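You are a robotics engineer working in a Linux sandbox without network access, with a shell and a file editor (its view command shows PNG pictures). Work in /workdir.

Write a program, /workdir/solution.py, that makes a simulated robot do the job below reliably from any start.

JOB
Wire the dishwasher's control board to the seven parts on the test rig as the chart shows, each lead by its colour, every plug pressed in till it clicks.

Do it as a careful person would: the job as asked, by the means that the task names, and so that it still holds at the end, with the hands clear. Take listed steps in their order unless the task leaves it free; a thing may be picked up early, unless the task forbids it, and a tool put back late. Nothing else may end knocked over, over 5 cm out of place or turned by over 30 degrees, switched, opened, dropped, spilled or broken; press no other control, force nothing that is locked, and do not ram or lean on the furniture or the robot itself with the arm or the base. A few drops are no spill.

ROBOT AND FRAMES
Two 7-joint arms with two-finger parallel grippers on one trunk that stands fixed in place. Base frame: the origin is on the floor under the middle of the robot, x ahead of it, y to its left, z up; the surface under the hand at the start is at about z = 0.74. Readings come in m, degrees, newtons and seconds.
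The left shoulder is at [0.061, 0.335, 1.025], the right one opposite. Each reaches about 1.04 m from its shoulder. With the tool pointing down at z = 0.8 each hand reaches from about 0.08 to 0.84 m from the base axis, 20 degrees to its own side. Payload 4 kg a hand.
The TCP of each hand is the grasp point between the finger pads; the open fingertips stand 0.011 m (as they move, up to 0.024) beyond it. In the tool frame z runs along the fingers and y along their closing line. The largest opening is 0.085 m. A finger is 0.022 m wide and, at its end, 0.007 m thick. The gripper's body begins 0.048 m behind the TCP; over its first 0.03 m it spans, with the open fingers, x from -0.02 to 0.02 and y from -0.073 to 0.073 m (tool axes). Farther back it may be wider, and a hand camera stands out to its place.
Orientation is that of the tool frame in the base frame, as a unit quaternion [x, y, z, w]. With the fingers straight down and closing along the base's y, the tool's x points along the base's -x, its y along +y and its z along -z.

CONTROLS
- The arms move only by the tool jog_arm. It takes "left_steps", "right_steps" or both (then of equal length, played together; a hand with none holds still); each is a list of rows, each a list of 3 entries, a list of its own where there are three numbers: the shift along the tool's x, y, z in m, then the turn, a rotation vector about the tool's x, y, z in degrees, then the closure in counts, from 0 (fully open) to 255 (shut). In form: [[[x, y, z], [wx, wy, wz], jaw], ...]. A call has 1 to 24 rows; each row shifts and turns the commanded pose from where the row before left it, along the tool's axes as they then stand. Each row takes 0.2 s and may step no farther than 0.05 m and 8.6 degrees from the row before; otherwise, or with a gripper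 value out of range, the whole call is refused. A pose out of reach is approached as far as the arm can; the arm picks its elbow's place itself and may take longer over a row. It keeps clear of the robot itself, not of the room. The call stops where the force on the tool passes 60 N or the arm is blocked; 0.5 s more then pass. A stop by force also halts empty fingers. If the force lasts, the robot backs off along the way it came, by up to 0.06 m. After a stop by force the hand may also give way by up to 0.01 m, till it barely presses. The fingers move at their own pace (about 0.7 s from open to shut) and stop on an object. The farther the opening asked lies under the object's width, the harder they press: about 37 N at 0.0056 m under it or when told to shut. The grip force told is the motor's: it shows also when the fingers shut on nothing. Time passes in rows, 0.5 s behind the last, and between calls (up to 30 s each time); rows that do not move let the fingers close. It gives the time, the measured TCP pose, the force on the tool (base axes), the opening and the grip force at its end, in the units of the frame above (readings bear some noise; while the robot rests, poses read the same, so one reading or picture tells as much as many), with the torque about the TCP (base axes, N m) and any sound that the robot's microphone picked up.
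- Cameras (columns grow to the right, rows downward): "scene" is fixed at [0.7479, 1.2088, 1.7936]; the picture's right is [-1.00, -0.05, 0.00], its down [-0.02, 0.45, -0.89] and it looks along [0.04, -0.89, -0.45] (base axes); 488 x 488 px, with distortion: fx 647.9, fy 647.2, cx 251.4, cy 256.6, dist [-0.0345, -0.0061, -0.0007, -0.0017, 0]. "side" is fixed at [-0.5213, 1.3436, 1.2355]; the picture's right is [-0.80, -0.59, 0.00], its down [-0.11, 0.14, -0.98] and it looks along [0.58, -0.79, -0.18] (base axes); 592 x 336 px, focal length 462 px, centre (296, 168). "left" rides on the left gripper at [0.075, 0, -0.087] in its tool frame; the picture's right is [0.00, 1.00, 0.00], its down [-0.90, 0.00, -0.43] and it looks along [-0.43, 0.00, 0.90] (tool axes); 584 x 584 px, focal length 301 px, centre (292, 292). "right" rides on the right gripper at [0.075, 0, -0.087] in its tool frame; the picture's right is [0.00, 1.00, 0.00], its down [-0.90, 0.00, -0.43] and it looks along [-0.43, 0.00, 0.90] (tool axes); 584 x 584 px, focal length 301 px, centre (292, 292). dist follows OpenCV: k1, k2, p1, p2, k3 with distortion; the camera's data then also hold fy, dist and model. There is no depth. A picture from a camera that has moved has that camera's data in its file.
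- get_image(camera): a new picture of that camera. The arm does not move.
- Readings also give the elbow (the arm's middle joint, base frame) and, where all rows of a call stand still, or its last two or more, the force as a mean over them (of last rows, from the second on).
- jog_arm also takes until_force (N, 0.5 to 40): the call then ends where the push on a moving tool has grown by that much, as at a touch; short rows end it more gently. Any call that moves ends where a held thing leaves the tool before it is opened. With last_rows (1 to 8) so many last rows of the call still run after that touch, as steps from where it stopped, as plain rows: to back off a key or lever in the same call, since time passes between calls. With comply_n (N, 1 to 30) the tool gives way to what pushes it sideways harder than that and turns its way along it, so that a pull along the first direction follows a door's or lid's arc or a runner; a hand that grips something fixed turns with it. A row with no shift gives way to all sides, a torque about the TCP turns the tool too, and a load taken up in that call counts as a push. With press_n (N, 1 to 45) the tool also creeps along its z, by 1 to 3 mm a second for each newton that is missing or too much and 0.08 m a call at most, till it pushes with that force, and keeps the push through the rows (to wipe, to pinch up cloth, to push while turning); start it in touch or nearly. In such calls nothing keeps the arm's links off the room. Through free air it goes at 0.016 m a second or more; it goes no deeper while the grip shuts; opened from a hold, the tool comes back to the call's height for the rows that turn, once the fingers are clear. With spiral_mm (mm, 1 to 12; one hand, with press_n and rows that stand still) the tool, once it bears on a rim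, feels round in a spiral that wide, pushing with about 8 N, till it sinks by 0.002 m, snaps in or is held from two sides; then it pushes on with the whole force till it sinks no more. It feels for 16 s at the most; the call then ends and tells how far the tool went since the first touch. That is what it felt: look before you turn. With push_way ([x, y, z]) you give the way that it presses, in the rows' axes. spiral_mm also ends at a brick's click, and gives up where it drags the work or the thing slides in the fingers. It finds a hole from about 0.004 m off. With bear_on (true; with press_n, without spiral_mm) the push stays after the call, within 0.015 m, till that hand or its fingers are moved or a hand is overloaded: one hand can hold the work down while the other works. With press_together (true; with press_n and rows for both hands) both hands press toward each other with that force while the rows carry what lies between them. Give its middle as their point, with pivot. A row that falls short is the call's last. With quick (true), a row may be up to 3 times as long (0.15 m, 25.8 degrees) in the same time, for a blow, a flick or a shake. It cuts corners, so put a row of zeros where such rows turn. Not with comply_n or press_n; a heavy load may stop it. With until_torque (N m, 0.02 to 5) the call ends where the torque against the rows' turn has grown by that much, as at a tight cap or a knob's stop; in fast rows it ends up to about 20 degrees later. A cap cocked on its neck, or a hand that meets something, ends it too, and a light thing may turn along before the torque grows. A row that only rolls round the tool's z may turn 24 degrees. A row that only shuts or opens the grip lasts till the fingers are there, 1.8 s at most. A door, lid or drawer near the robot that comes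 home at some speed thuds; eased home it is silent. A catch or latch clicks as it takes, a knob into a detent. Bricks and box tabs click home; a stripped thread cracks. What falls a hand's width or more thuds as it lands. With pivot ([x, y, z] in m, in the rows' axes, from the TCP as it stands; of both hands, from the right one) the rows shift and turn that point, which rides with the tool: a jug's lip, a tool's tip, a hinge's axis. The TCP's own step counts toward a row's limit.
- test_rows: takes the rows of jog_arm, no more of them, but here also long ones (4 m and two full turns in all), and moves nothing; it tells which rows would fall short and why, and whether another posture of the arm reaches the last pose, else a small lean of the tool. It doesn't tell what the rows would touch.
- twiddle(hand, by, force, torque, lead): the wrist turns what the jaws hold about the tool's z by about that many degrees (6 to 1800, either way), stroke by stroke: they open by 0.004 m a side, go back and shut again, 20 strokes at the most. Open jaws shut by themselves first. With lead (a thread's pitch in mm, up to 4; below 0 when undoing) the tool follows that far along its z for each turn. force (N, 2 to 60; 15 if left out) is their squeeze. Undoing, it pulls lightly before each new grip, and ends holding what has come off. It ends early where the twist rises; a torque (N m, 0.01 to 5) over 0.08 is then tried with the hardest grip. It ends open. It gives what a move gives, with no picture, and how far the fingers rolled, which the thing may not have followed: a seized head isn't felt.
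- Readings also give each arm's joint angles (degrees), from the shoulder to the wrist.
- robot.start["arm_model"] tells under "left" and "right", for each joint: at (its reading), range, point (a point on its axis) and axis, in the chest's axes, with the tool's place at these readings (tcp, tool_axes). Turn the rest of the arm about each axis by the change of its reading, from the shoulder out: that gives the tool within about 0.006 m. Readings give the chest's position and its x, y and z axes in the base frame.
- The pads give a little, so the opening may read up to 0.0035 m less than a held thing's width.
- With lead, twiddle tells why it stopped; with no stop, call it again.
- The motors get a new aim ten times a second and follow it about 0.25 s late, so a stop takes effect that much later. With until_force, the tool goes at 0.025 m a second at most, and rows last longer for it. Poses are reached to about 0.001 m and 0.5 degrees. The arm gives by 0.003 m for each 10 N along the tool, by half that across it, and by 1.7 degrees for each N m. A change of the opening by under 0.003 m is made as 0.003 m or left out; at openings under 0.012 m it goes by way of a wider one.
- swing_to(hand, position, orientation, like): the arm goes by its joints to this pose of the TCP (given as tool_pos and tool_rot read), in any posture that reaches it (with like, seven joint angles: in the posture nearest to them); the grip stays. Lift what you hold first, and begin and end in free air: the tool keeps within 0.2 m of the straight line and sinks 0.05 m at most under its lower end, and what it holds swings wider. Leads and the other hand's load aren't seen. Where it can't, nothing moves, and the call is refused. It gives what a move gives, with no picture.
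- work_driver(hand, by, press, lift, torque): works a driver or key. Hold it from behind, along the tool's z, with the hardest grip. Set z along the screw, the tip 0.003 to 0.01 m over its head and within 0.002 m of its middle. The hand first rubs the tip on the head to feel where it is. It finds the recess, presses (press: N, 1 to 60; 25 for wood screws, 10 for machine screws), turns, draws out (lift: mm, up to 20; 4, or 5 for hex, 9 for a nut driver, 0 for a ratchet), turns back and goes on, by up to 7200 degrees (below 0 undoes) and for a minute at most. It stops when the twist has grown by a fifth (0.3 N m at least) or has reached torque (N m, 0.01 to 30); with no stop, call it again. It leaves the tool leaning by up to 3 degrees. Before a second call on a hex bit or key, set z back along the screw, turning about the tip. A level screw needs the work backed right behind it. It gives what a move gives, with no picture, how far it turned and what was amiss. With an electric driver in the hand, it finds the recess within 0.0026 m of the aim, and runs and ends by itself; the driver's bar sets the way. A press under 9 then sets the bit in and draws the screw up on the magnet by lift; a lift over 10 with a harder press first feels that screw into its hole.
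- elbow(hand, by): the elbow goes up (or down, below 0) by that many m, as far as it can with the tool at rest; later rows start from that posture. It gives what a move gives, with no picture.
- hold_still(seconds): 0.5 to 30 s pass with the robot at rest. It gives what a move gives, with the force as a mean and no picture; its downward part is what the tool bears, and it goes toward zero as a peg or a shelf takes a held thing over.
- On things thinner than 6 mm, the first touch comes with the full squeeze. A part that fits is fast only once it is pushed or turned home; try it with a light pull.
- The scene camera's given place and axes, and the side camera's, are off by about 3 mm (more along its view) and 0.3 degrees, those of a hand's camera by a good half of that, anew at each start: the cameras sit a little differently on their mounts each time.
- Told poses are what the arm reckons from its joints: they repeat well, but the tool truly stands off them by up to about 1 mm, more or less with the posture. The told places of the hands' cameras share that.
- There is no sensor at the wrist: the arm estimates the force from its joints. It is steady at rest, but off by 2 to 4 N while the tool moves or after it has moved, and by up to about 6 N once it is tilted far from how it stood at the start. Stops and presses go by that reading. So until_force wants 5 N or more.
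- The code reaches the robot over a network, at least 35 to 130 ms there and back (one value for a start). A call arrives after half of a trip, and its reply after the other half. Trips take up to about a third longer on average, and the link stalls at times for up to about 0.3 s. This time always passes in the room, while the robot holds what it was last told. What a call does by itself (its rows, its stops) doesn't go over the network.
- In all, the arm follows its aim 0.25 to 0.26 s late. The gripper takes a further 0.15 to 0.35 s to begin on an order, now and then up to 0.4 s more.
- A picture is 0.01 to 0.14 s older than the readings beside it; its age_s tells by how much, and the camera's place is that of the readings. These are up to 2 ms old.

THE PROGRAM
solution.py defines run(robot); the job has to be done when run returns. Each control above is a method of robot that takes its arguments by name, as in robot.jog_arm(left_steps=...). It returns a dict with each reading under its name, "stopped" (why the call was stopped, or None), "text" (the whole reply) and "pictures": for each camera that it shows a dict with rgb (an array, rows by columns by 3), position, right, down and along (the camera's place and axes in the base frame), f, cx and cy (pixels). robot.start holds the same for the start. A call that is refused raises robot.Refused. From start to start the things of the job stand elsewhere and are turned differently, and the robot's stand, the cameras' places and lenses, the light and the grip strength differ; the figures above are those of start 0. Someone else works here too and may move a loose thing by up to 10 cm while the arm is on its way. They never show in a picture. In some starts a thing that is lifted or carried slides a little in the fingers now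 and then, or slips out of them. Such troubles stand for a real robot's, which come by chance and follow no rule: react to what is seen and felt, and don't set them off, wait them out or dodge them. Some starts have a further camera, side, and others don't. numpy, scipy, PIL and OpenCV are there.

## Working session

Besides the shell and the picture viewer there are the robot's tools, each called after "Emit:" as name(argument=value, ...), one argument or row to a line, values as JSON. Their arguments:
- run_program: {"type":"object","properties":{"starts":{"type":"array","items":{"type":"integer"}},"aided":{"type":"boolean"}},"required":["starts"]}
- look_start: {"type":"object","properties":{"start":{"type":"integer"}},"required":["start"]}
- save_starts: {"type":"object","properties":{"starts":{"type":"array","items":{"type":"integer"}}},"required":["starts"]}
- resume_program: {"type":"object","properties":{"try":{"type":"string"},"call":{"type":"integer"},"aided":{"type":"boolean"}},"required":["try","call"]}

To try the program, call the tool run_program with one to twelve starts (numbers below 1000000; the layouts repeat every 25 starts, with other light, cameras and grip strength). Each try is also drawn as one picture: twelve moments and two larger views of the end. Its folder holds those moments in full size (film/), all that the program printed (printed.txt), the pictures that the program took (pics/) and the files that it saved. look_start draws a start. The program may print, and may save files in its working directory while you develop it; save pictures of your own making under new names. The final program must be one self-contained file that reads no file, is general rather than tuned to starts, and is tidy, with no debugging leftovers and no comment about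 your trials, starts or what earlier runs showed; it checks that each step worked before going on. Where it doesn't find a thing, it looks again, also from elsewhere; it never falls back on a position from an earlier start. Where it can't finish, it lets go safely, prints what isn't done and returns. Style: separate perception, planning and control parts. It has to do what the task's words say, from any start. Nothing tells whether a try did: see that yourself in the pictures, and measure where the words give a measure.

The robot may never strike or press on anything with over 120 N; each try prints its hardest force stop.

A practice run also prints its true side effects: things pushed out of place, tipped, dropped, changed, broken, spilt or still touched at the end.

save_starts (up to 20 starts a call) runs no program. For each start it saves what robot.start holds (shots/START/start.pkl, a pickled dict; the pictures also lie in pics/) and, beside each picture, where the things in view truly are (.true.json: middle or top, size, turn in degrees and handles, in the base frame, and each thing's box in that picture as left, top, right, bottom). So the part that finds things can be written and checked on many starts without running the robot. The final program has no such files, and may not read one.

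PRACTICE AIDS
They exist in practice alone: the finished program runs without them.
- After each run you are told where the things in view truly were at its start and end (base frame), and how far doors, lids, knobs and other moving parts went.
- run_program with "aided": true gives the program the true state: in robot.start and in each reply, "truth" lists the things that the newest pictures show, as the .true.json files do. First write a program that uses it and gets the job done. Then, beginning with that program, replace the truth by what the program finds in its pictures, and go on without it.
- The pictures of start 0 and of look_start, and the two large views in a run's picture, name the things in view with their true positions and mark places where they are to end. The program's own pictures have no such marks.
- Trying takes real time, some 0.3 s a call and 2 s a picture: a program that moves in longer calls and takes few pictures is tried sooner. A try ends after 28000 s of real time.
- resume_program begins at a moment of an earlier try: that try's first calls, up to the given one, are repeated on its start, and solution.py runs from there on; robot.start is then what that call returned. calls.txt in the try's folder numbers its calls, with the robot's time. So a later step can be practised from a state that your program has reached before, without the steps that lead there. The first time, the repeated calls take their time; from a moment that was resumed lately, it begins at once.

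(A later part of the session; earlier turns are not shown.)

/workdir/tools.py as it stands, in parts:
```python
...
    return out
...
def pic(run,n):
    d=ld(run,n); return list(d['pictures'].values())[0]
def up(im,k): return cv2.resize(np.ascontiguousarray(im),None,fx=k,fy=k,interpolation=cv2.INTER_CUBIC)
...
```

View /workdir/v/a.png

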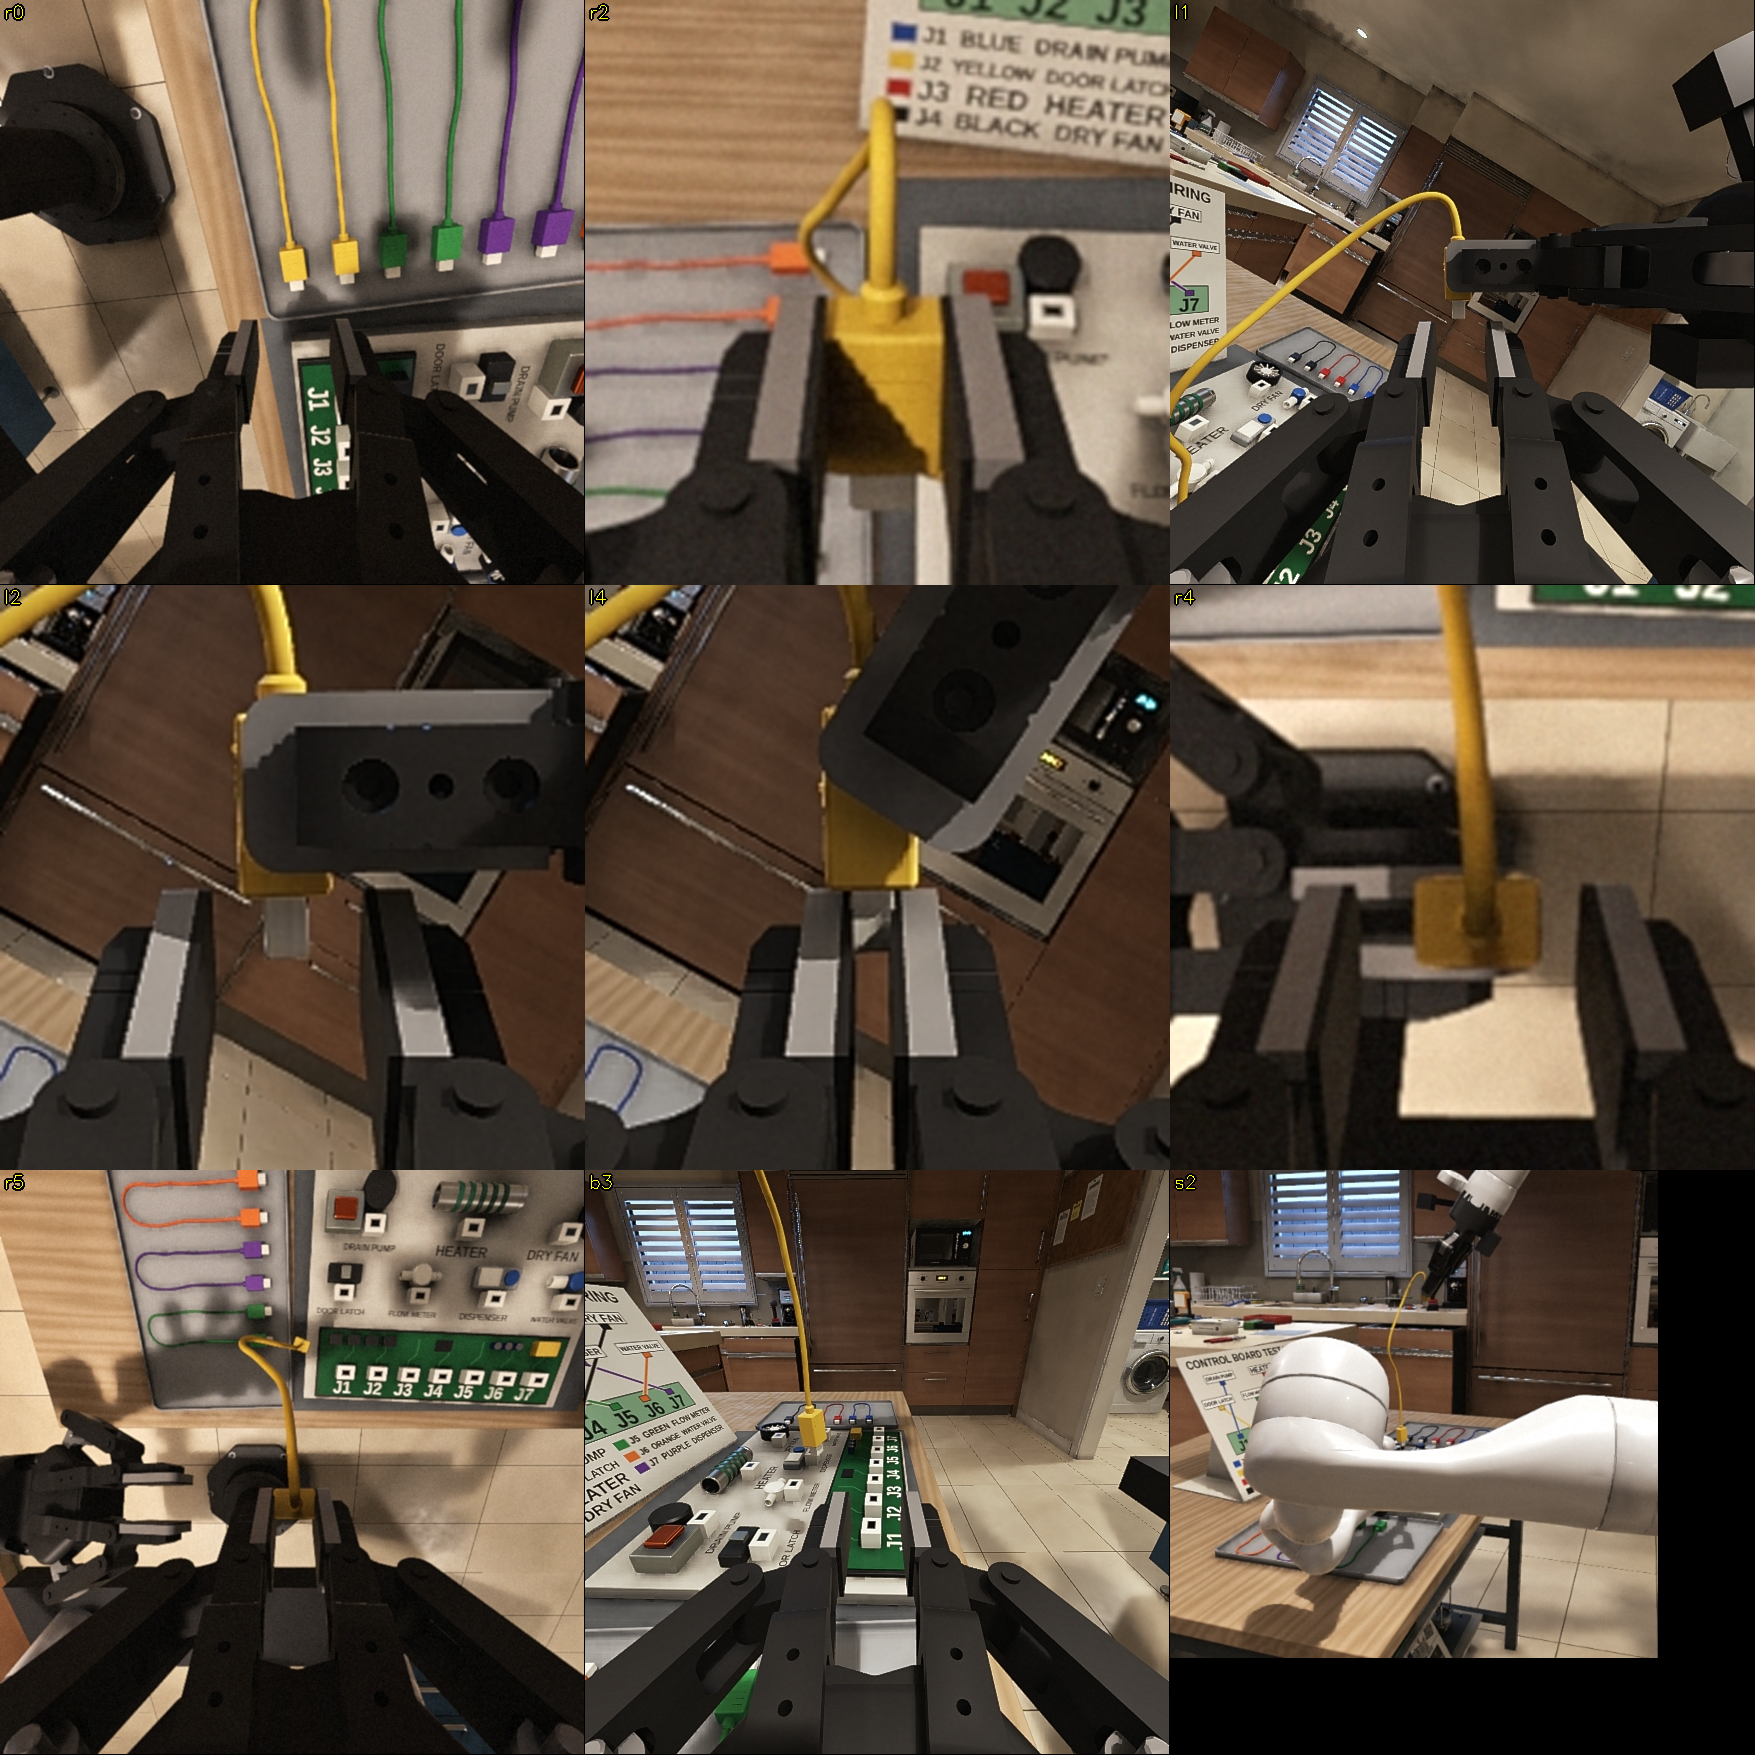

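```bash
cd /workdir
python3 -c "
from tools import *
ims=[st(i)['pictures'][c]['rgb'] for i in range(27) for c in ('left','right')]
m=np.median(np.array(ims),0).astype(np.uint8)
m=(255*(m/255.)**0.6).astype(np.uint8)
save('a',up(m[310:584],3))
"
```

```text
(no output)
```

View /workdir/v/a.png

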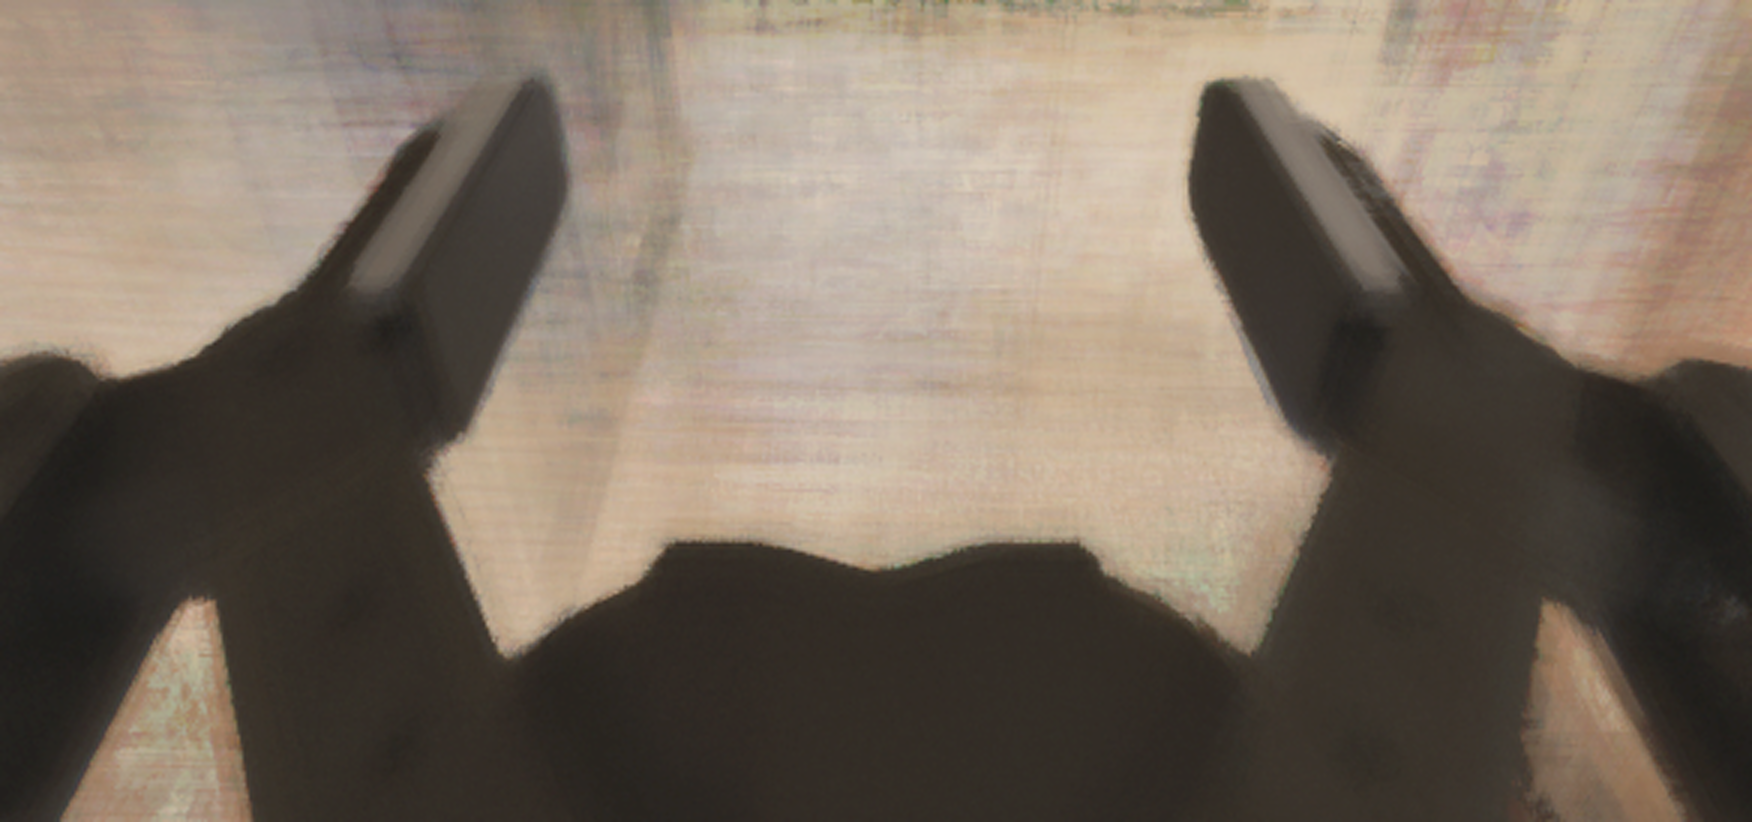

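```bash
cd /workdir && ls && cat tools.py && cat lib0.py && cat kin0.py
```

```text
e1.py
e2.py
e3.py
e4.py
e5.py
k1.py
k2.py
k3.py
kin0.py
lib0.py
m1.py
pics
runs
shots
solution.py
start0
tools.py
v
import pickle, numpy as np, cv2, json
def st(i): return pickle.load(open(f'/workdir/shots/{i}/start.pkl','rb'))
def save(n,im): cv2.imwrite(f'/workdir/v/{n}.png', np.ascontiguousarray(im[...,::-1]) if im.ndim==3 else im)
def tile(ims,n):
    h=max(i.shape[0] for i in ims); w=max(i.shape[1] for i in ims)
    r=(len(ims)+n-1)//n
    out=np.zeros((r*h,n*w,3),np.uint8)
    for k,i in enumerate(ims):
        if i.ndim==2: i=np.dstack([i]*3)
        out[k//n*h:k//n*h+i.shape[0],k%n*w:k%n*w+i.shape[1]]=i
    return out
def lab(im,t):
    im=np.ascontiguousarray(im).copy(); cv2.putText(im,str(t),(4,18),0,0.6,(0,0,0),3); cv2.putText(im,str(t),(4,18),0,0.6,(255,255,0),1); return im
def ld(run,n): return pickle.load(open(f'/workdir/runs/{run}/{n}.pkl','rb'))
def pic(run,n):
    d=ld(run,n); return list(d['pictures'].values())[0]
def up(im,k): return cv2.resize(np.ascontiguousarray(im),None,fx=k,fy=k,interpolation=cv2.INTER_CUBIC)
def proj(c,P):
    P=np.asarray(P,float); d=P-c['position']; z=d@c['along']
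    x,y=d@c['right']/z,d@c['down']/z
    if 'dist' in c and c['dist'] is not None:
        k=c['dist']; r2=x*x+y*y
        if c.get('model','radial')=='radial':
            s=1+k[0]*r2+k[1]*r2**2+k[4]*r2**3
            x,y=x*s+2*k[2]*x*y+k[3]*(r2+2*x*x),y*s+k[2]*(r2+2*y*y)+2*k[3]*x*y
    return np.stack([c['cx']+c['f']*x,c['cy']+c.get('fy',c['f'])*y],-1)
def ray(c,uv):
    uv=np.asarray(uv,float)
    d=c['along']+(uv[...,:1]-c['cx'])/c['f']*c['right']+(uv[...,1:]-c['cy'])/c['f']*c['down']
    return d/np.linalg.norm(d,axis=-1,keepdims=True)
def onz(c,uv,z):
    d=ray(c,uv); return c['position']+d*((z-c['position'][2])/d[...,2:])
def tri(obs):
    A=0;b=0
    for c,uv in obs:
        d=ray(c,uv); M=np.eye(3)-np.outer(d,d); A=A+M; b=b+M@c['position']
    P=np.linalg.solve(A,b); return P,[np.round(proj(c,P)-uv,1).tolist() for c,uv in obs]
import numpy as np, cv2, pickle, time
from scipy.spatial.transform import Rotation as Rot
np.set_printoptions(precision=4, suppress=True, linewidth=160)
def rv(v): return Rot.from_rotvec(np.radians(v)).as_matrix()
def rz(a): return rv([0,0,a])
def ry(a): return rv([0,a,0])
def rx(a): return rv([a,0,0])
DOWN=np.diag([-1.,1,-1])
CAMP=np.array([0.075,0,-0.087])
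LOG=[]
class Arm:
    def __init__(s,robot,side):
        s.r=robot; s.side=side; s.take(robot.start); s.jaw=0 if s.gap>0.08 else 255
    def take(s,rep):
        s.rep=rep; s.p=np.array(rep[s.side+'_tool_pos']); s.R=Rot.from_quat(rep[s.side+'_tool_rot']).as_matrix()
        s.gap=rep[s.side+'_finger_gap']; s.f=np.array(rep[s.side+'_wrist_force']); s.q=np.array(rep[s.side+'_joint angles'])
        return rep
    def rows(s,way,step=0.04,turn=7.5,jaw=None):
        jaw=s.jaw if jaw is None else jaw
        p,R=s.p,s.R; out=[]
        for P,Q in way:
            P=np.array(P,float); Q=R if Q is None else Q
            w=Rot.from_matrix(R.T@Q).as_rotvec(degrees=True)
            n=max(1,int(np.ceil(max(np.linalg.norm(P-p)/step,np.linalg.norm(w)/turn))))
            d=(P-p)/n
            for i in range(n):
                out.append([(R.T@d).tolist(),(w/n).tolist(),int(jaw)]); R=R@rv(w/n)
            p,R=P,Q
        return out
    def jog(s,rows,**kw):
        for i in range(0,len(rows),24):
            rep=s.take(s.r.jog_arm(**{s.side+'_steps':rows[i:i+24]},**kw))
            s.jaw=rows[i][2]
            if rep['stopped']: print('STOPPED',rep['stopped']); break
        return rep
    def go(s,p,R=None,step=0.04,turn=7.5,jaw=None,**kw):
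        R=s.R if R is None else R
        rep=s.jog(s.rows([(p,R)],step,turn,jaw),**kw)
        print('go',np.array(p),'err',(s.p-p)*1e3,Rot.from_matrix(s.R.T@R).as_rotvec(degrees=True).round(2),'q',s.q,'f',s.f,'gap',s.gap,'t',rep['time_s'])
        return rep
    def grip(s,j):
        s.jaw=j; return s.jog([[[0,0,0],[0,0,0],int(j)]])
    def look(s,name,cam=None):
        cam=cam or s.side
        rep=s.r.get_image(camera=cam)
        pickle.dump(rep,open(name+'.pkl','wb'))
        return rep
def cam_pose(target,dist,yaw=0,pitch=0):
    "tool pose whose camera looks at target from dist; pitch 0 = camera axis straight down, >0 looks forward"
    R=rz(yaw)@ry(25.6-pitch)@DOWN
    al=R@np.array([-0.432,0,0.902])
    c=np.array(target)-al*dist
    return c-R@CAMP,R
class Kin:
    def __init__(s,start,side):
        m=start['arm_model'][side]
        C=np.array(start['chest axes'],float).T; c=np.array(start['chest position'],float)
        s.at=np.array(m['at']); s.lim=np.array(m['range'])
        s.pt=np.array(m['point'])@C.T+c; s.ax=np.array(m['axis'])@C.T; s.ax/=np.linalg.norm(s.ax,axis=1)[:,None]
        s.tcp=C@np.array(m['tcp'])+c; s.tR=C@np.array(m['tool_axes']).T
        s.K=np.array([[[0,-a[2],a[1]],[a[2],0,-a[0]],[-a[1],a[0],0]] for a in s.ax]); s.K2=s.K@s.K
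    def fk(s,q):
        "q: (n,7) -> tcp (n,3), R (n,3,3), joint points (n,7,3), axes (n,7,3)"
        d=np.radians(q-s.at); n=len(q)
        R=np.broadcast_to(np.eye(3),(n,3,3)); t=np.zeros((n,3)); P=np.empty((n,7,3)); A=np.empty((n,7,3))
        for j in range(7):
            P[:,j]=R@s.pt[j]+t; A[:,j]=R@s.ax[j]
            R=R@(np.eye(3)+np.sin(d[:,j])[:,None,None]*s.K[j]+(1-np.cos(d[:,j]))[:,None,None]*s.K2[j])
            t=P[:,j]-R@s.pt[j]
        return R@s.tcp+t,R@s.tR,P,A
    def ik(s,p,R,q,margin=3,it=60):
        q=np.array(q,float); lo,hi=s.lim[:,0]+margin,s.lim[:,1]-margin
        q=np.clip(q,lo,hi)
        for i in range(it):
            t,Q,P,A=s.fk(q)
            e=np.concatenate([p-t,0.3*Rot.from_matrix(R@Q.transpose(0,2,1)).as_rotvec()],1)
            err=np.linalg.norm(e,axis=1)
            if err.max()<1e-4: break
            J=np.concatenate([np.cross(A,t[:,None]-P),0.3*A],2).transpose(0,2,1)
            for k in range(2):
                dq=(J.transpose(0,2,1)@np.linalg.solve(J@J.transpose(0,2,1)+(1e-5+0.02*err**2)[:,None,None]*np.eye(6),e[...,None]))[...,0]
                stuck=((q<=lo)&(dq<0))|((q>=hi)&(dq>0))
                J=J*~stuck[:,None,:]
            dq=np.degrees(dq); dq/=np.maximum(1,np.abs(dq).max(1)/25)[:,None]
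            q=np.clip(q+dq,lo,hi)
        return q,err
RNG=np.random.default_rng(0)
def postures(K,p,R,n=150,margin=3):
    q0=RNG.uniform(K.lim[:,0],K.lim[:,1],(n,7))
    q,e=K.ik(np.array(p,float),R,q0,margin)
    return q[e<1e-3]
def swing(a,p,R,like=None):
    K=Kin(a.r.start if 'arm_model' in a.r.start else START,a.side)
    if like is None:
        q=np.vstack([postures(K,p,R,margin=10),postures(K,p,R,40)])
        _,_,P,_=K.fk(q)
        m=np.minimum(q-K.lim[:,0],K.lim[:,1]-q).min(1)
        c=np.abs(q-a.q).sum(1)/100+np.maximum(0,25-m)/8+np.maximum(0,1.2-P[:,3,2])*10
        like=q[np.argmin(c)]
    rep=a.take(a.r.swing_to(hand=a.side,position=list(map(float,p)),orientation=Rot.from_matrix(R).as_quat().tolist(),like=list(map(float,like))))
    print('swing',a.side,np.array(p),'err',(a.p-p)*1e3,'like',np.round(like),'q',a.q,rep['stopped'],rep['time_s'])
    return rep
CAMR=np.array([[0,1,0],[-0.902,0,-0.432],[-0.432,0,0.902]]).T
def look_at(c,t,roll=0):
    "camera at c looking at t; roll 0: camera above the gripper"
    al=np.array(t,float)-c; al/=np.linalg.norm(al); r=np.cross(al,[0,0,1.]); r/=np.linalg.norm(r); d=np.cross(al,r)
    R=np.array([r,d,al]).T@rz(roll)@CAMR.T
    return np.array(c)-R@CAMP,R
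def plugs(rep,col): 
    return [t for t in rep['truth'] if t['name'].startswith(col)]
Z=np.array([0,0,1.])
def graspR(n,a):
    a=np.radians(a); z=np.sin(a)*n-np.cos(a)*Z; x=-np.cos(a)*n-np.sin(a)*Z
    return np.array([x,np.cross(z,x),z]).T
import os
START=pickle.load(open('/workdir/shots/0/start.pkl','rb')) if os.path.exists('/workdir/shots/0/start.pkl') else None
PINS=rx(180)
def leftR(P,psi):
    t,w,n=P.T; s,c=np.sin(np.radians(psi)),np.cos(np.radians(psi))
    z=c*w-s*n; x=-c*n-s*w
    return np.array([x,np.cross(z,x),z]).T
TIP=0.0245
def snd(rep): return [l for l in rep['text'].split('\n') if not l.startswith(('left_','right_','chest','time_s','right joints','left joints'))]
def rightG(F,P,th):
    R=P@ry(th); s=np.sin(np.radians(th))
    T=F-P[:,2]*(0.0025+0.011*s)+P[:,0]*0.004*max(0,(th-33)/57)
    return T-TIP*R[:,2],R
def leftG(F,P,psi):
    R=leftR(P,psi); c=F+P[:,2]*0.0015+P[:,1]*(0.008-0.003*psi/20)
    return c-0.011*R[:,0]-TIP*R[:,2],R
def near(a,p,R,ref):
    K=Kin(a.r.start,a.side); q=postures(K,p,R,300,8)
    w=np.array([0.3,0.3,1.5,0.1,0.3,0.3,0.3])
    return q[np.argmin((np.abs(q-ref)*w).sum(1))]
import builtins
_LOG=open('log.txt','w') if __name__!='k1' and __name__!='__main__' else None
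def print(*a):
    builtins.print(*a,file=_LOG,flush=True)
def jswing(a,q):
    K=Kin(a.r.start,a.side); q=np.array(q,float)
    for n in (1,2,3,5):
        q0=a.q.copy()
        try:
            for i in range(1,n+1):
                qi=q0+(q-q0)*i/n; t,R,_,_=K.fk(qi[None]); swing(a,t[0],R[0],qi)
            return
        except a.r.Refused as e: print('refused',n,e)
    raise RuntimeError('no swing')
```

```bash
cd /workdir && cat e5.py && cat e4.py && cat k1.py && ls runs runs/008_start2 shots/0 shots/0/pics
```

```text
def run(robot):
    a=Arm(robot,'right'); l=Arm(robot,'left')
    def tp(r):
        print('   ',[(t['centre'],t['tilt'],t['yaw']) for t in plugs(r,'yellow harness plug')],snd(r))
    pl,Rl=np.array([0.56,0.1,1.05]),leftR(PINS,0)
    jswing(l,near(l,pl,Rl,[-8,73,-57,95,73,-54,-32]))
    t=plugs(robot.start,'yellow harness plug')[0]
    yaw=np.radians(t['yaw']); n=np.array([np.cos(yaw),np.sin(yaw),0])
    F=np.array(t['centre'])+n*0.0075; P=np.array([-Z,np.cross(n,-Z),n]).T
    p,R=rightG(F,P,90)
    swing(a,p+[0,0,0.1],R,near(a,p+[0,0,0.1],R,[0,60,-50,60,40,90,50])); a.grip(160); a.look('r0')
    a.go(p+[0,0,0.005],R)
    a.go(p-[0,0,0.004],R,step=0.001,until_force=9); print(a.p)
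    a.go(a.p+[0,0,0.0015],R); a.grip(255); print(a.p,a.f); a.look('r1')
    Fh=a.R.T@(F-a.p); print(Fh)
    P1=ry(30)@PINS; F1=np.array([0.58,-0.15,1.10])
    R1=P1@ry(90)
    a.go(a.p+[0,0,0.12],R)
    a.go(F1-R1@Fh,R1); tp(a.look('r2'))
    pl,Rl=leftG(F1,P1,20)
    l.go(pl-0.07*Rl[:,2],Rl,jaw=190); l.look('l0')
    print(snd(l.go(pl-0.02*Rl[:,2],Rl))); l.look('l1')
    print(snd(l.go(pl,Rl,step=0.005))); l.look('l2'); a.look('r3'); a.look('s0','scene')
    r=l.grip(255); print(l.gap,l.f,r['right_wrist_force'],snd(r))
    a.grip(160); tp(l.look('l3'))
    for th in (70,50,33):
        print(snd(a.go(*rightG(F1,P1,th))))
    a.look('r4'); l.look('l4'); a.look('s1','scene')
    r=a.grip(255); print(a.gap,a.f,r['left_wrist_force'],snd(r))
    l.grip(190); l.go(pl-0.08*Rl[:,2],Rl); tp(a.look('r5')); l.look('l5')
    a.go(*rightG(np.array([0.6,-0.2,1.12]),PINS,33))
    l.go([0.6,-0.08,0.88],leftR(PINS,0))
    for i in range(6):
        tp(l.look('b%d'%i)); robot.hold_still(seconds=0.5)
    a.look('s2','scene'); a.look('r6')
def snd(rep): return [l for l in rep['text'].split('\n') if not l.startswith(('left','right_','chest','time_s','right joints'))]
def run(robot):
    print(robot.start.keys())
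    robot.start=robot.hold_still(seconds=0.5)
    a=Arm(robot,'right'); l=Arm(robot,'left')
    s=np.array([0.5775,-0.295,0.780])
    def tp():
        t=[x for x in plugs(robot.get_image(camera='scene'),'yellow harness plug')][0]; print('   ',t['centre'],t['tilt'],t['yaw'],t['foot_top_z']); return np.array(t['centre'])
    c=tp()
    Q=ry(12); R=Q@a.R
    a.go(c+Q@(a.p-c)+[0,0,0.005],R); c=tp()
    a.go(a.p+[*(s-c)[:2],0],R); c=tp(); a.look('r0'); l.look('l0')
    p0=a.p.copy()
    r=a.go(a.p-[0,0,0.025],R,step=0.001,until_force=7); print(snd(r)); tp(); a.look('r1'); l.look('l1')
    z=[[0,0,0],[0,0,0],255]
    for f in (8,12,18,25,35):
        r=a.jog([z]*5,press_n=f,push_way=(-a.R.T@Z).tolist()); print(f,a.p-p0,a.f,snd(r)); tp()
    a.look('r2'); l.look('l2')
    a.go(a.p+[0,0,0.006],a.R,step=0.002); tp()
    a.grip(160); a.go(a.p-a.R[:,2]*0.05); tp(); a.look('r3'); l.look('l3')
exec(open('lib0.py').read()); exec(open('kin0.py').read())
from tools import *
S=st(0); K={s:Kin(S,s) for s in ('left','right')}
if __name__=="__main__":
    print(K["right"].fk(np.zeros((1,7))));t,R,_,_=K["right"].fk(np.array([[9.9,18.4,20.9,99.7,-16.2,39.,-161.1],[6.9,47.7,21.3,74.3,-16.1,66.8,-164.2],[-20.2,76.2,66.3,16.8,-57.4,105.2,-142.9]]));print(t)
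if 0:
    for n in ['top','chart','sock','parts1','plug1','plug2']:
        d=ld('003_start0',n); t,R,P,A=K['right'].fk(np.array([d['right_joint angles']]))
        print(n,(t[0]-d['right_tool_pos'])*1e3,Rot.from_matrix(R[0].T@Rot.from_quat(d['right_tool_rot']).as_matrix()).as_rotvec(degrees=True))
    print(K['right'].fk(np.zeros((1,7))))
runs:
003_start0
004_start0
005_start0
006_start0
007_start0
007_start2
007_start3
007_start4
008_start2

runs/008_start2:
b0.pkl
b1.pkl
b2.pkl
b3.pkl
b4.pkl
b5.pkl
calls.txt
film
film.png
l0.pkl
l1.pkl
l2.pkl
l3.pkl
l4.pkl
l5.pkl
log.txt
pics
printed.txt
r0.pkl
r1.pkl
r2.pkl
r3.pkl
r4.pkl
r5.pkl
r6.pkl
s0.pkl
s1.pkl
s2.pkl
solution.py

shots/0:
pics
start.pkl

shots/0/pics:
000_left.json
000_left.png
000_left.true.json
000_right.json
000_right.png
000_right.true.json
000_scene.json
000_scene.png
000_scene.true.json
000_side.json
000_side.png
000_side.true.json
```

View /workdir/start0/pics/000_scene.png

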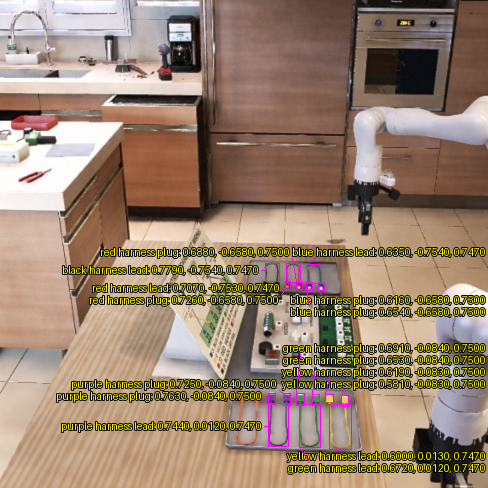

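```bash
cd /workdir && cat > /tmp/a.py <<'E'
from tools import *
ims=[lab(pic('003_start0',n)['rgb'],n) for n in ['top','sock','parts1','parts2','plug0','plug1']]
save('a',tile(ims,3))
ims=[lab(pic('008_start2',n)['rgb'],n) for n in ['r0','r2','l1','r4','b3','r6']]
save('b',tile(ims,3))
E
PYTHONPATH=. python3 /tmp/a.py; cat runs/008_start2/log.txt | cut -c1-220
```

```text
swing left [0.56 0.1  1.05] err [-0.5 -0.1 -0.5] like [-40.  66. -58.  93. 132. -58. -54.] q [-39.2  64.  -55.3  93.1 128.9 -59.2 -51.5] None 9.9
swing right [ 0.5747 -0.099   0.8705] err [-0.6312  0.0447  0.3   ] like [  1.  53. -48.  74.  39.  70.  32.] q [  0.4  53.1 -49.8  74.3  40.6  70.6  31.3] None 20.0
go [ 0.5747 -0.099   0.7755] err [ 0.5688  0.2447 -0.5   ] [-0.02 -0.32  0.11] q [  1.1  60.4 -46.   78.9  45.9  59.9  27.5] f [-1.8  1.5  0.8] gap 0.0312 t 22.9
go [ 0.5747 -0.099   0.7665] err [0.0688 0.0447 2.5   ] [-0.22  0.42  0.03] q [  1.8  60.9 -45.4  78.5  46.1  60.1  27.4] f [-1.1 -0.1  3.8] gap 0.0312 t 25.2
[ 0.5748 -0.099   0.769 ]
go [ 0.5748 -0.099   0.7705] err [-0.1  0.4 -1.4] [-0.02 -0.32 -0.38] q [  1.4  60.7 -45.5  79.1  46.1  59.2  26.9] f [-1.   0.2  1.9] gap 0.0312 t 26.0
[ 0.5749 -0.0983  0.7696] [-1.   1.3  0.3]
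[-0.0144  0.      0.0195]
go [ 0.5749 -0.0983  0.8896] err [-0.9 -0.2  0.1] [0.26 0.23 0.11] q [  0.3  51.9 -50.8  73.1  40.   72.8  31.8] f [-0.3  2.2 -1. ] gap 0.0172 t 28.8
go [ 0.5703 -0.15    1.1222] err [ 0.4189 -0.425  -1.0047] [-0.26  0.1  -0.02] q [  23.     5.4  -14.1  117.    85.1   32.2 -103.6] f [-2.8  0.6 -1.5] gap 0.0167 t 32.6
    [([0.584, -0.15, 1.105], 31, -180.0), ([0.663, -0.187, 0.855], 9, -25.0)] ['taken']
go [ 0.5579 -0.07    1.0618] err [-0.0212 -0.0387  0.4415] [ 0.21 -0.04 -0.13] q [-23.7  82.7 -68.5 102.1  92.1 -39.9 -36.2] f [0.1 4.5 1.9] gap 0.0216 t 34.2
go [ 0.5665 -0.1169  1.0766] err [-0.1717 -0.2541  0.2316] [0.1  0.26 0.38] q [-17.5  81.8 -70.2  97.9  87.3 -37.6 -34.9] f [0.6 3.1 1.9] gap 0.0216 t 35.3
[]
go [ 0.5699 -0.1357  1.0825] err [ 0.5081  0.5398 -0.0923] [-0.1  -0.14 -0.29] q [-15.1  81.9 -70.9  96.2  85.1 -37.1 -32.9] f [0.3 4.2 2.2] gap 0.0216 t 36.8
[]
0.0059 [1.2 3.9 2.2] [-4.4, 1.9, 0.4] []
    [([0.583, -0.151, 1.105], 31, -180.0), ([0.645, -0.162, 0.848], 6, -20.0)] ['taken']
go [ 0.5729 -0.15    1.1286] err [-0.1186  0.4    -0.1867] [ 0.12 -0.39 -0.32] q [ 11.    8.8 -22.   96.   34.1  44.9 -50. ] f [-1.   0.4 -1.2] gap 0.0317 t 41.2
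[]
go [ 0.5781 -0.15    1.1319] err [ 1.0831 -0.5     0.5114] [-0.02  0.08  0.11] q [  7.8  20.8 -24.1  70.3  18.6  73.4 -31.8] f [-1.3  2.6 -0.2] gap 0.0319 t 42.3
[]
go [ 0.583  -0.15    1.1318] err [-0.3633  0.3     0.6801] [-0.23  0.25  0.11] q [ 10.1  35.1 -23.5  44.1  14.7 100.2 -26.3] f [0.5 1.9 0.1] gap 0.0319 t 43.6
[]
0.0167 [0.6 1.4 0.4] [0.2, 4.3, 3.0] []
go [ 0.5562 -0.0606  1.0588] err [ 0.1889 -0.3357  0.4035] [-0.19  0.28 -0.04] q [-25.   82.6 -68.3 103.   92.8 -39.7 -36.7] f [0.9 3.8 1.7] gap 0.022 t 47.4
    [([0.583, -0.149, 1.105], 30, -180.0), ([0.643, -0.16, 0.847], 6, -19.0)] ['taken']
go [ 0.5867 -0.2     1.149 ] err [-0.8563  0.5     0.3615] [-0.08 -0.24 -0.14] q [  1.6  10.4 -22.4  86.1  19.8  54.5 -30. ] f [-0.9 -0.3  1.8] gap 0.0167 t 49.3
go [ 0.6  -0.08  0.88] err [ 0.1 -0.9 -0.3] [ 0.34 -0.34  0.  ] q [-14.5  85.6 -50.6  78.  122.2 -48.6 -35.9] f [0.3 3.  2.5] gap 0.022 t 50.9
    [([0.601, -0.199, 1.126], 0, -180.0), ([0.647, -0.201, 0.88], 4, -19.0)] ['taken']
    [([0.601, -0.199, 1.126], 0, -180.0), ([0.646, -0.204, 0.879], 5, -19.0)] ['taken']
    [([0.601, -0.199, 1.126], 0, -180.0), ([0.646, -0.204, 0.879], 5, -19.0)] ['taken']
    [([0.601, -0.199, 1.126], 0, -180.0), ([0.646, -0.204, 0.879], 5, -19.0)] ['taken']
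    [([0.601, -0.199, 1.126], 0, -180.0), ([0.646, -0.204, 0.879], 5, -19.0)] ['taken']
    [([0.601, -0.199, 1.126], 0, -180.0), ([0.646, -0.204, 0.879], 5, -19.0)] ['taken']Traceback (most recent call last):
  File "/tmp/a.py", line 1, in <module>
    from tools import *
  File "/workdir/tools.py", line 1, in <module>
    import pickle, numpy as np, cv2, json
ModuleNotFoundError: No module named 'cv2'
```

View /workdir/v/a.png

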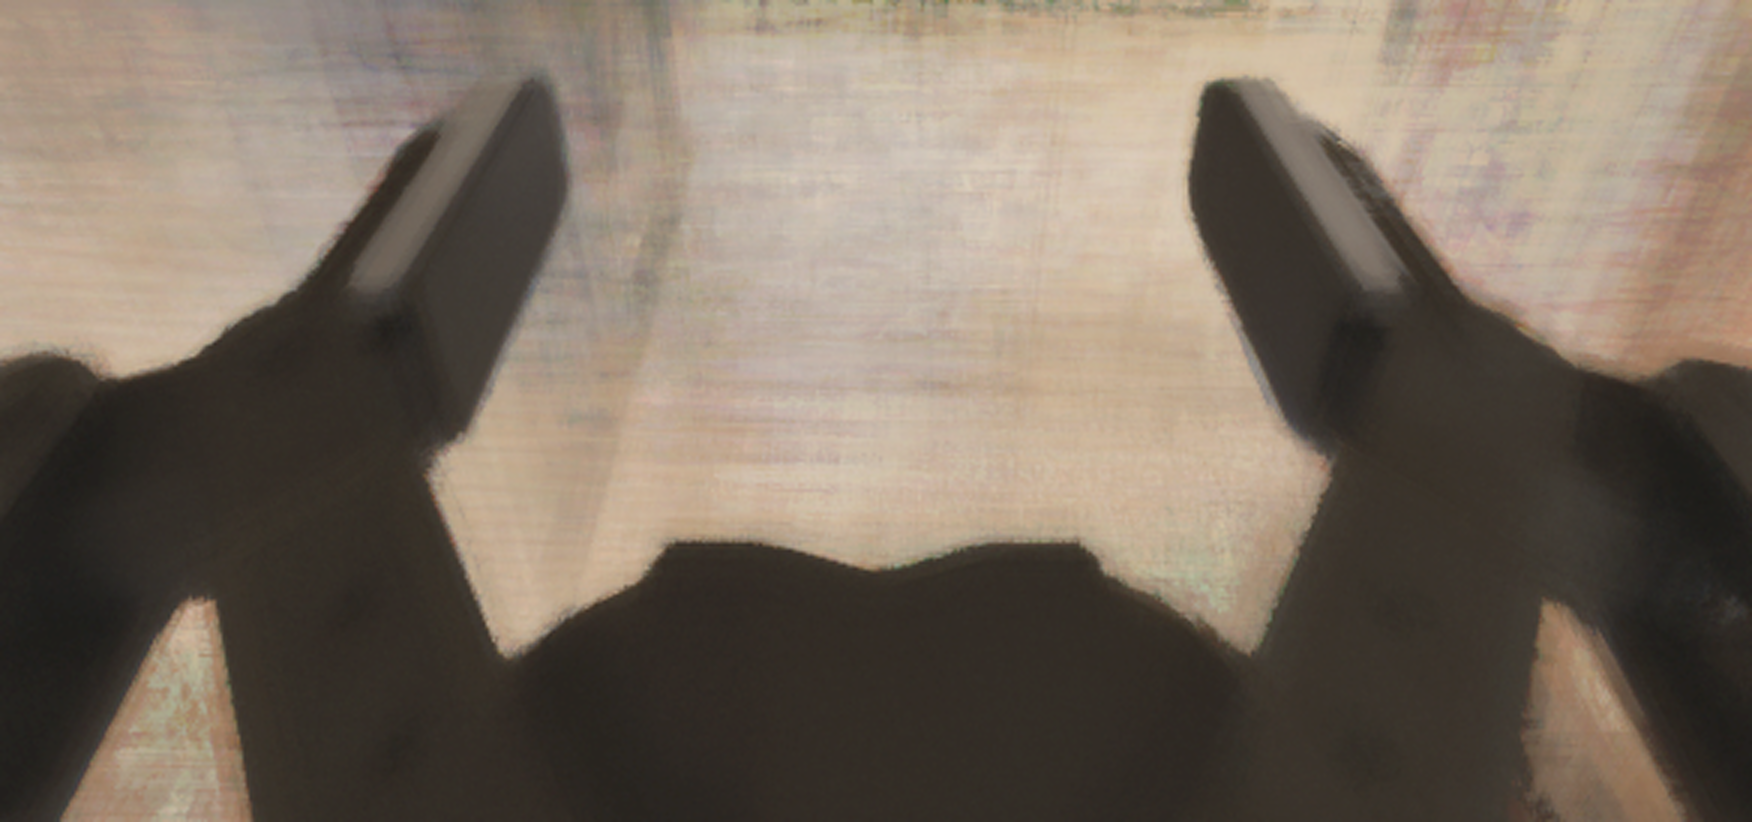

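View /workdir/v/b.png

```text
The path /workdir/v/b.png does not exist. Please provide a valid path.
```

```bash
cd /workdir && echo $PYTHONPATH && cp v/a.png v/silh.png && python3 - < /tmp/a.py
```

```text
(no output)
```

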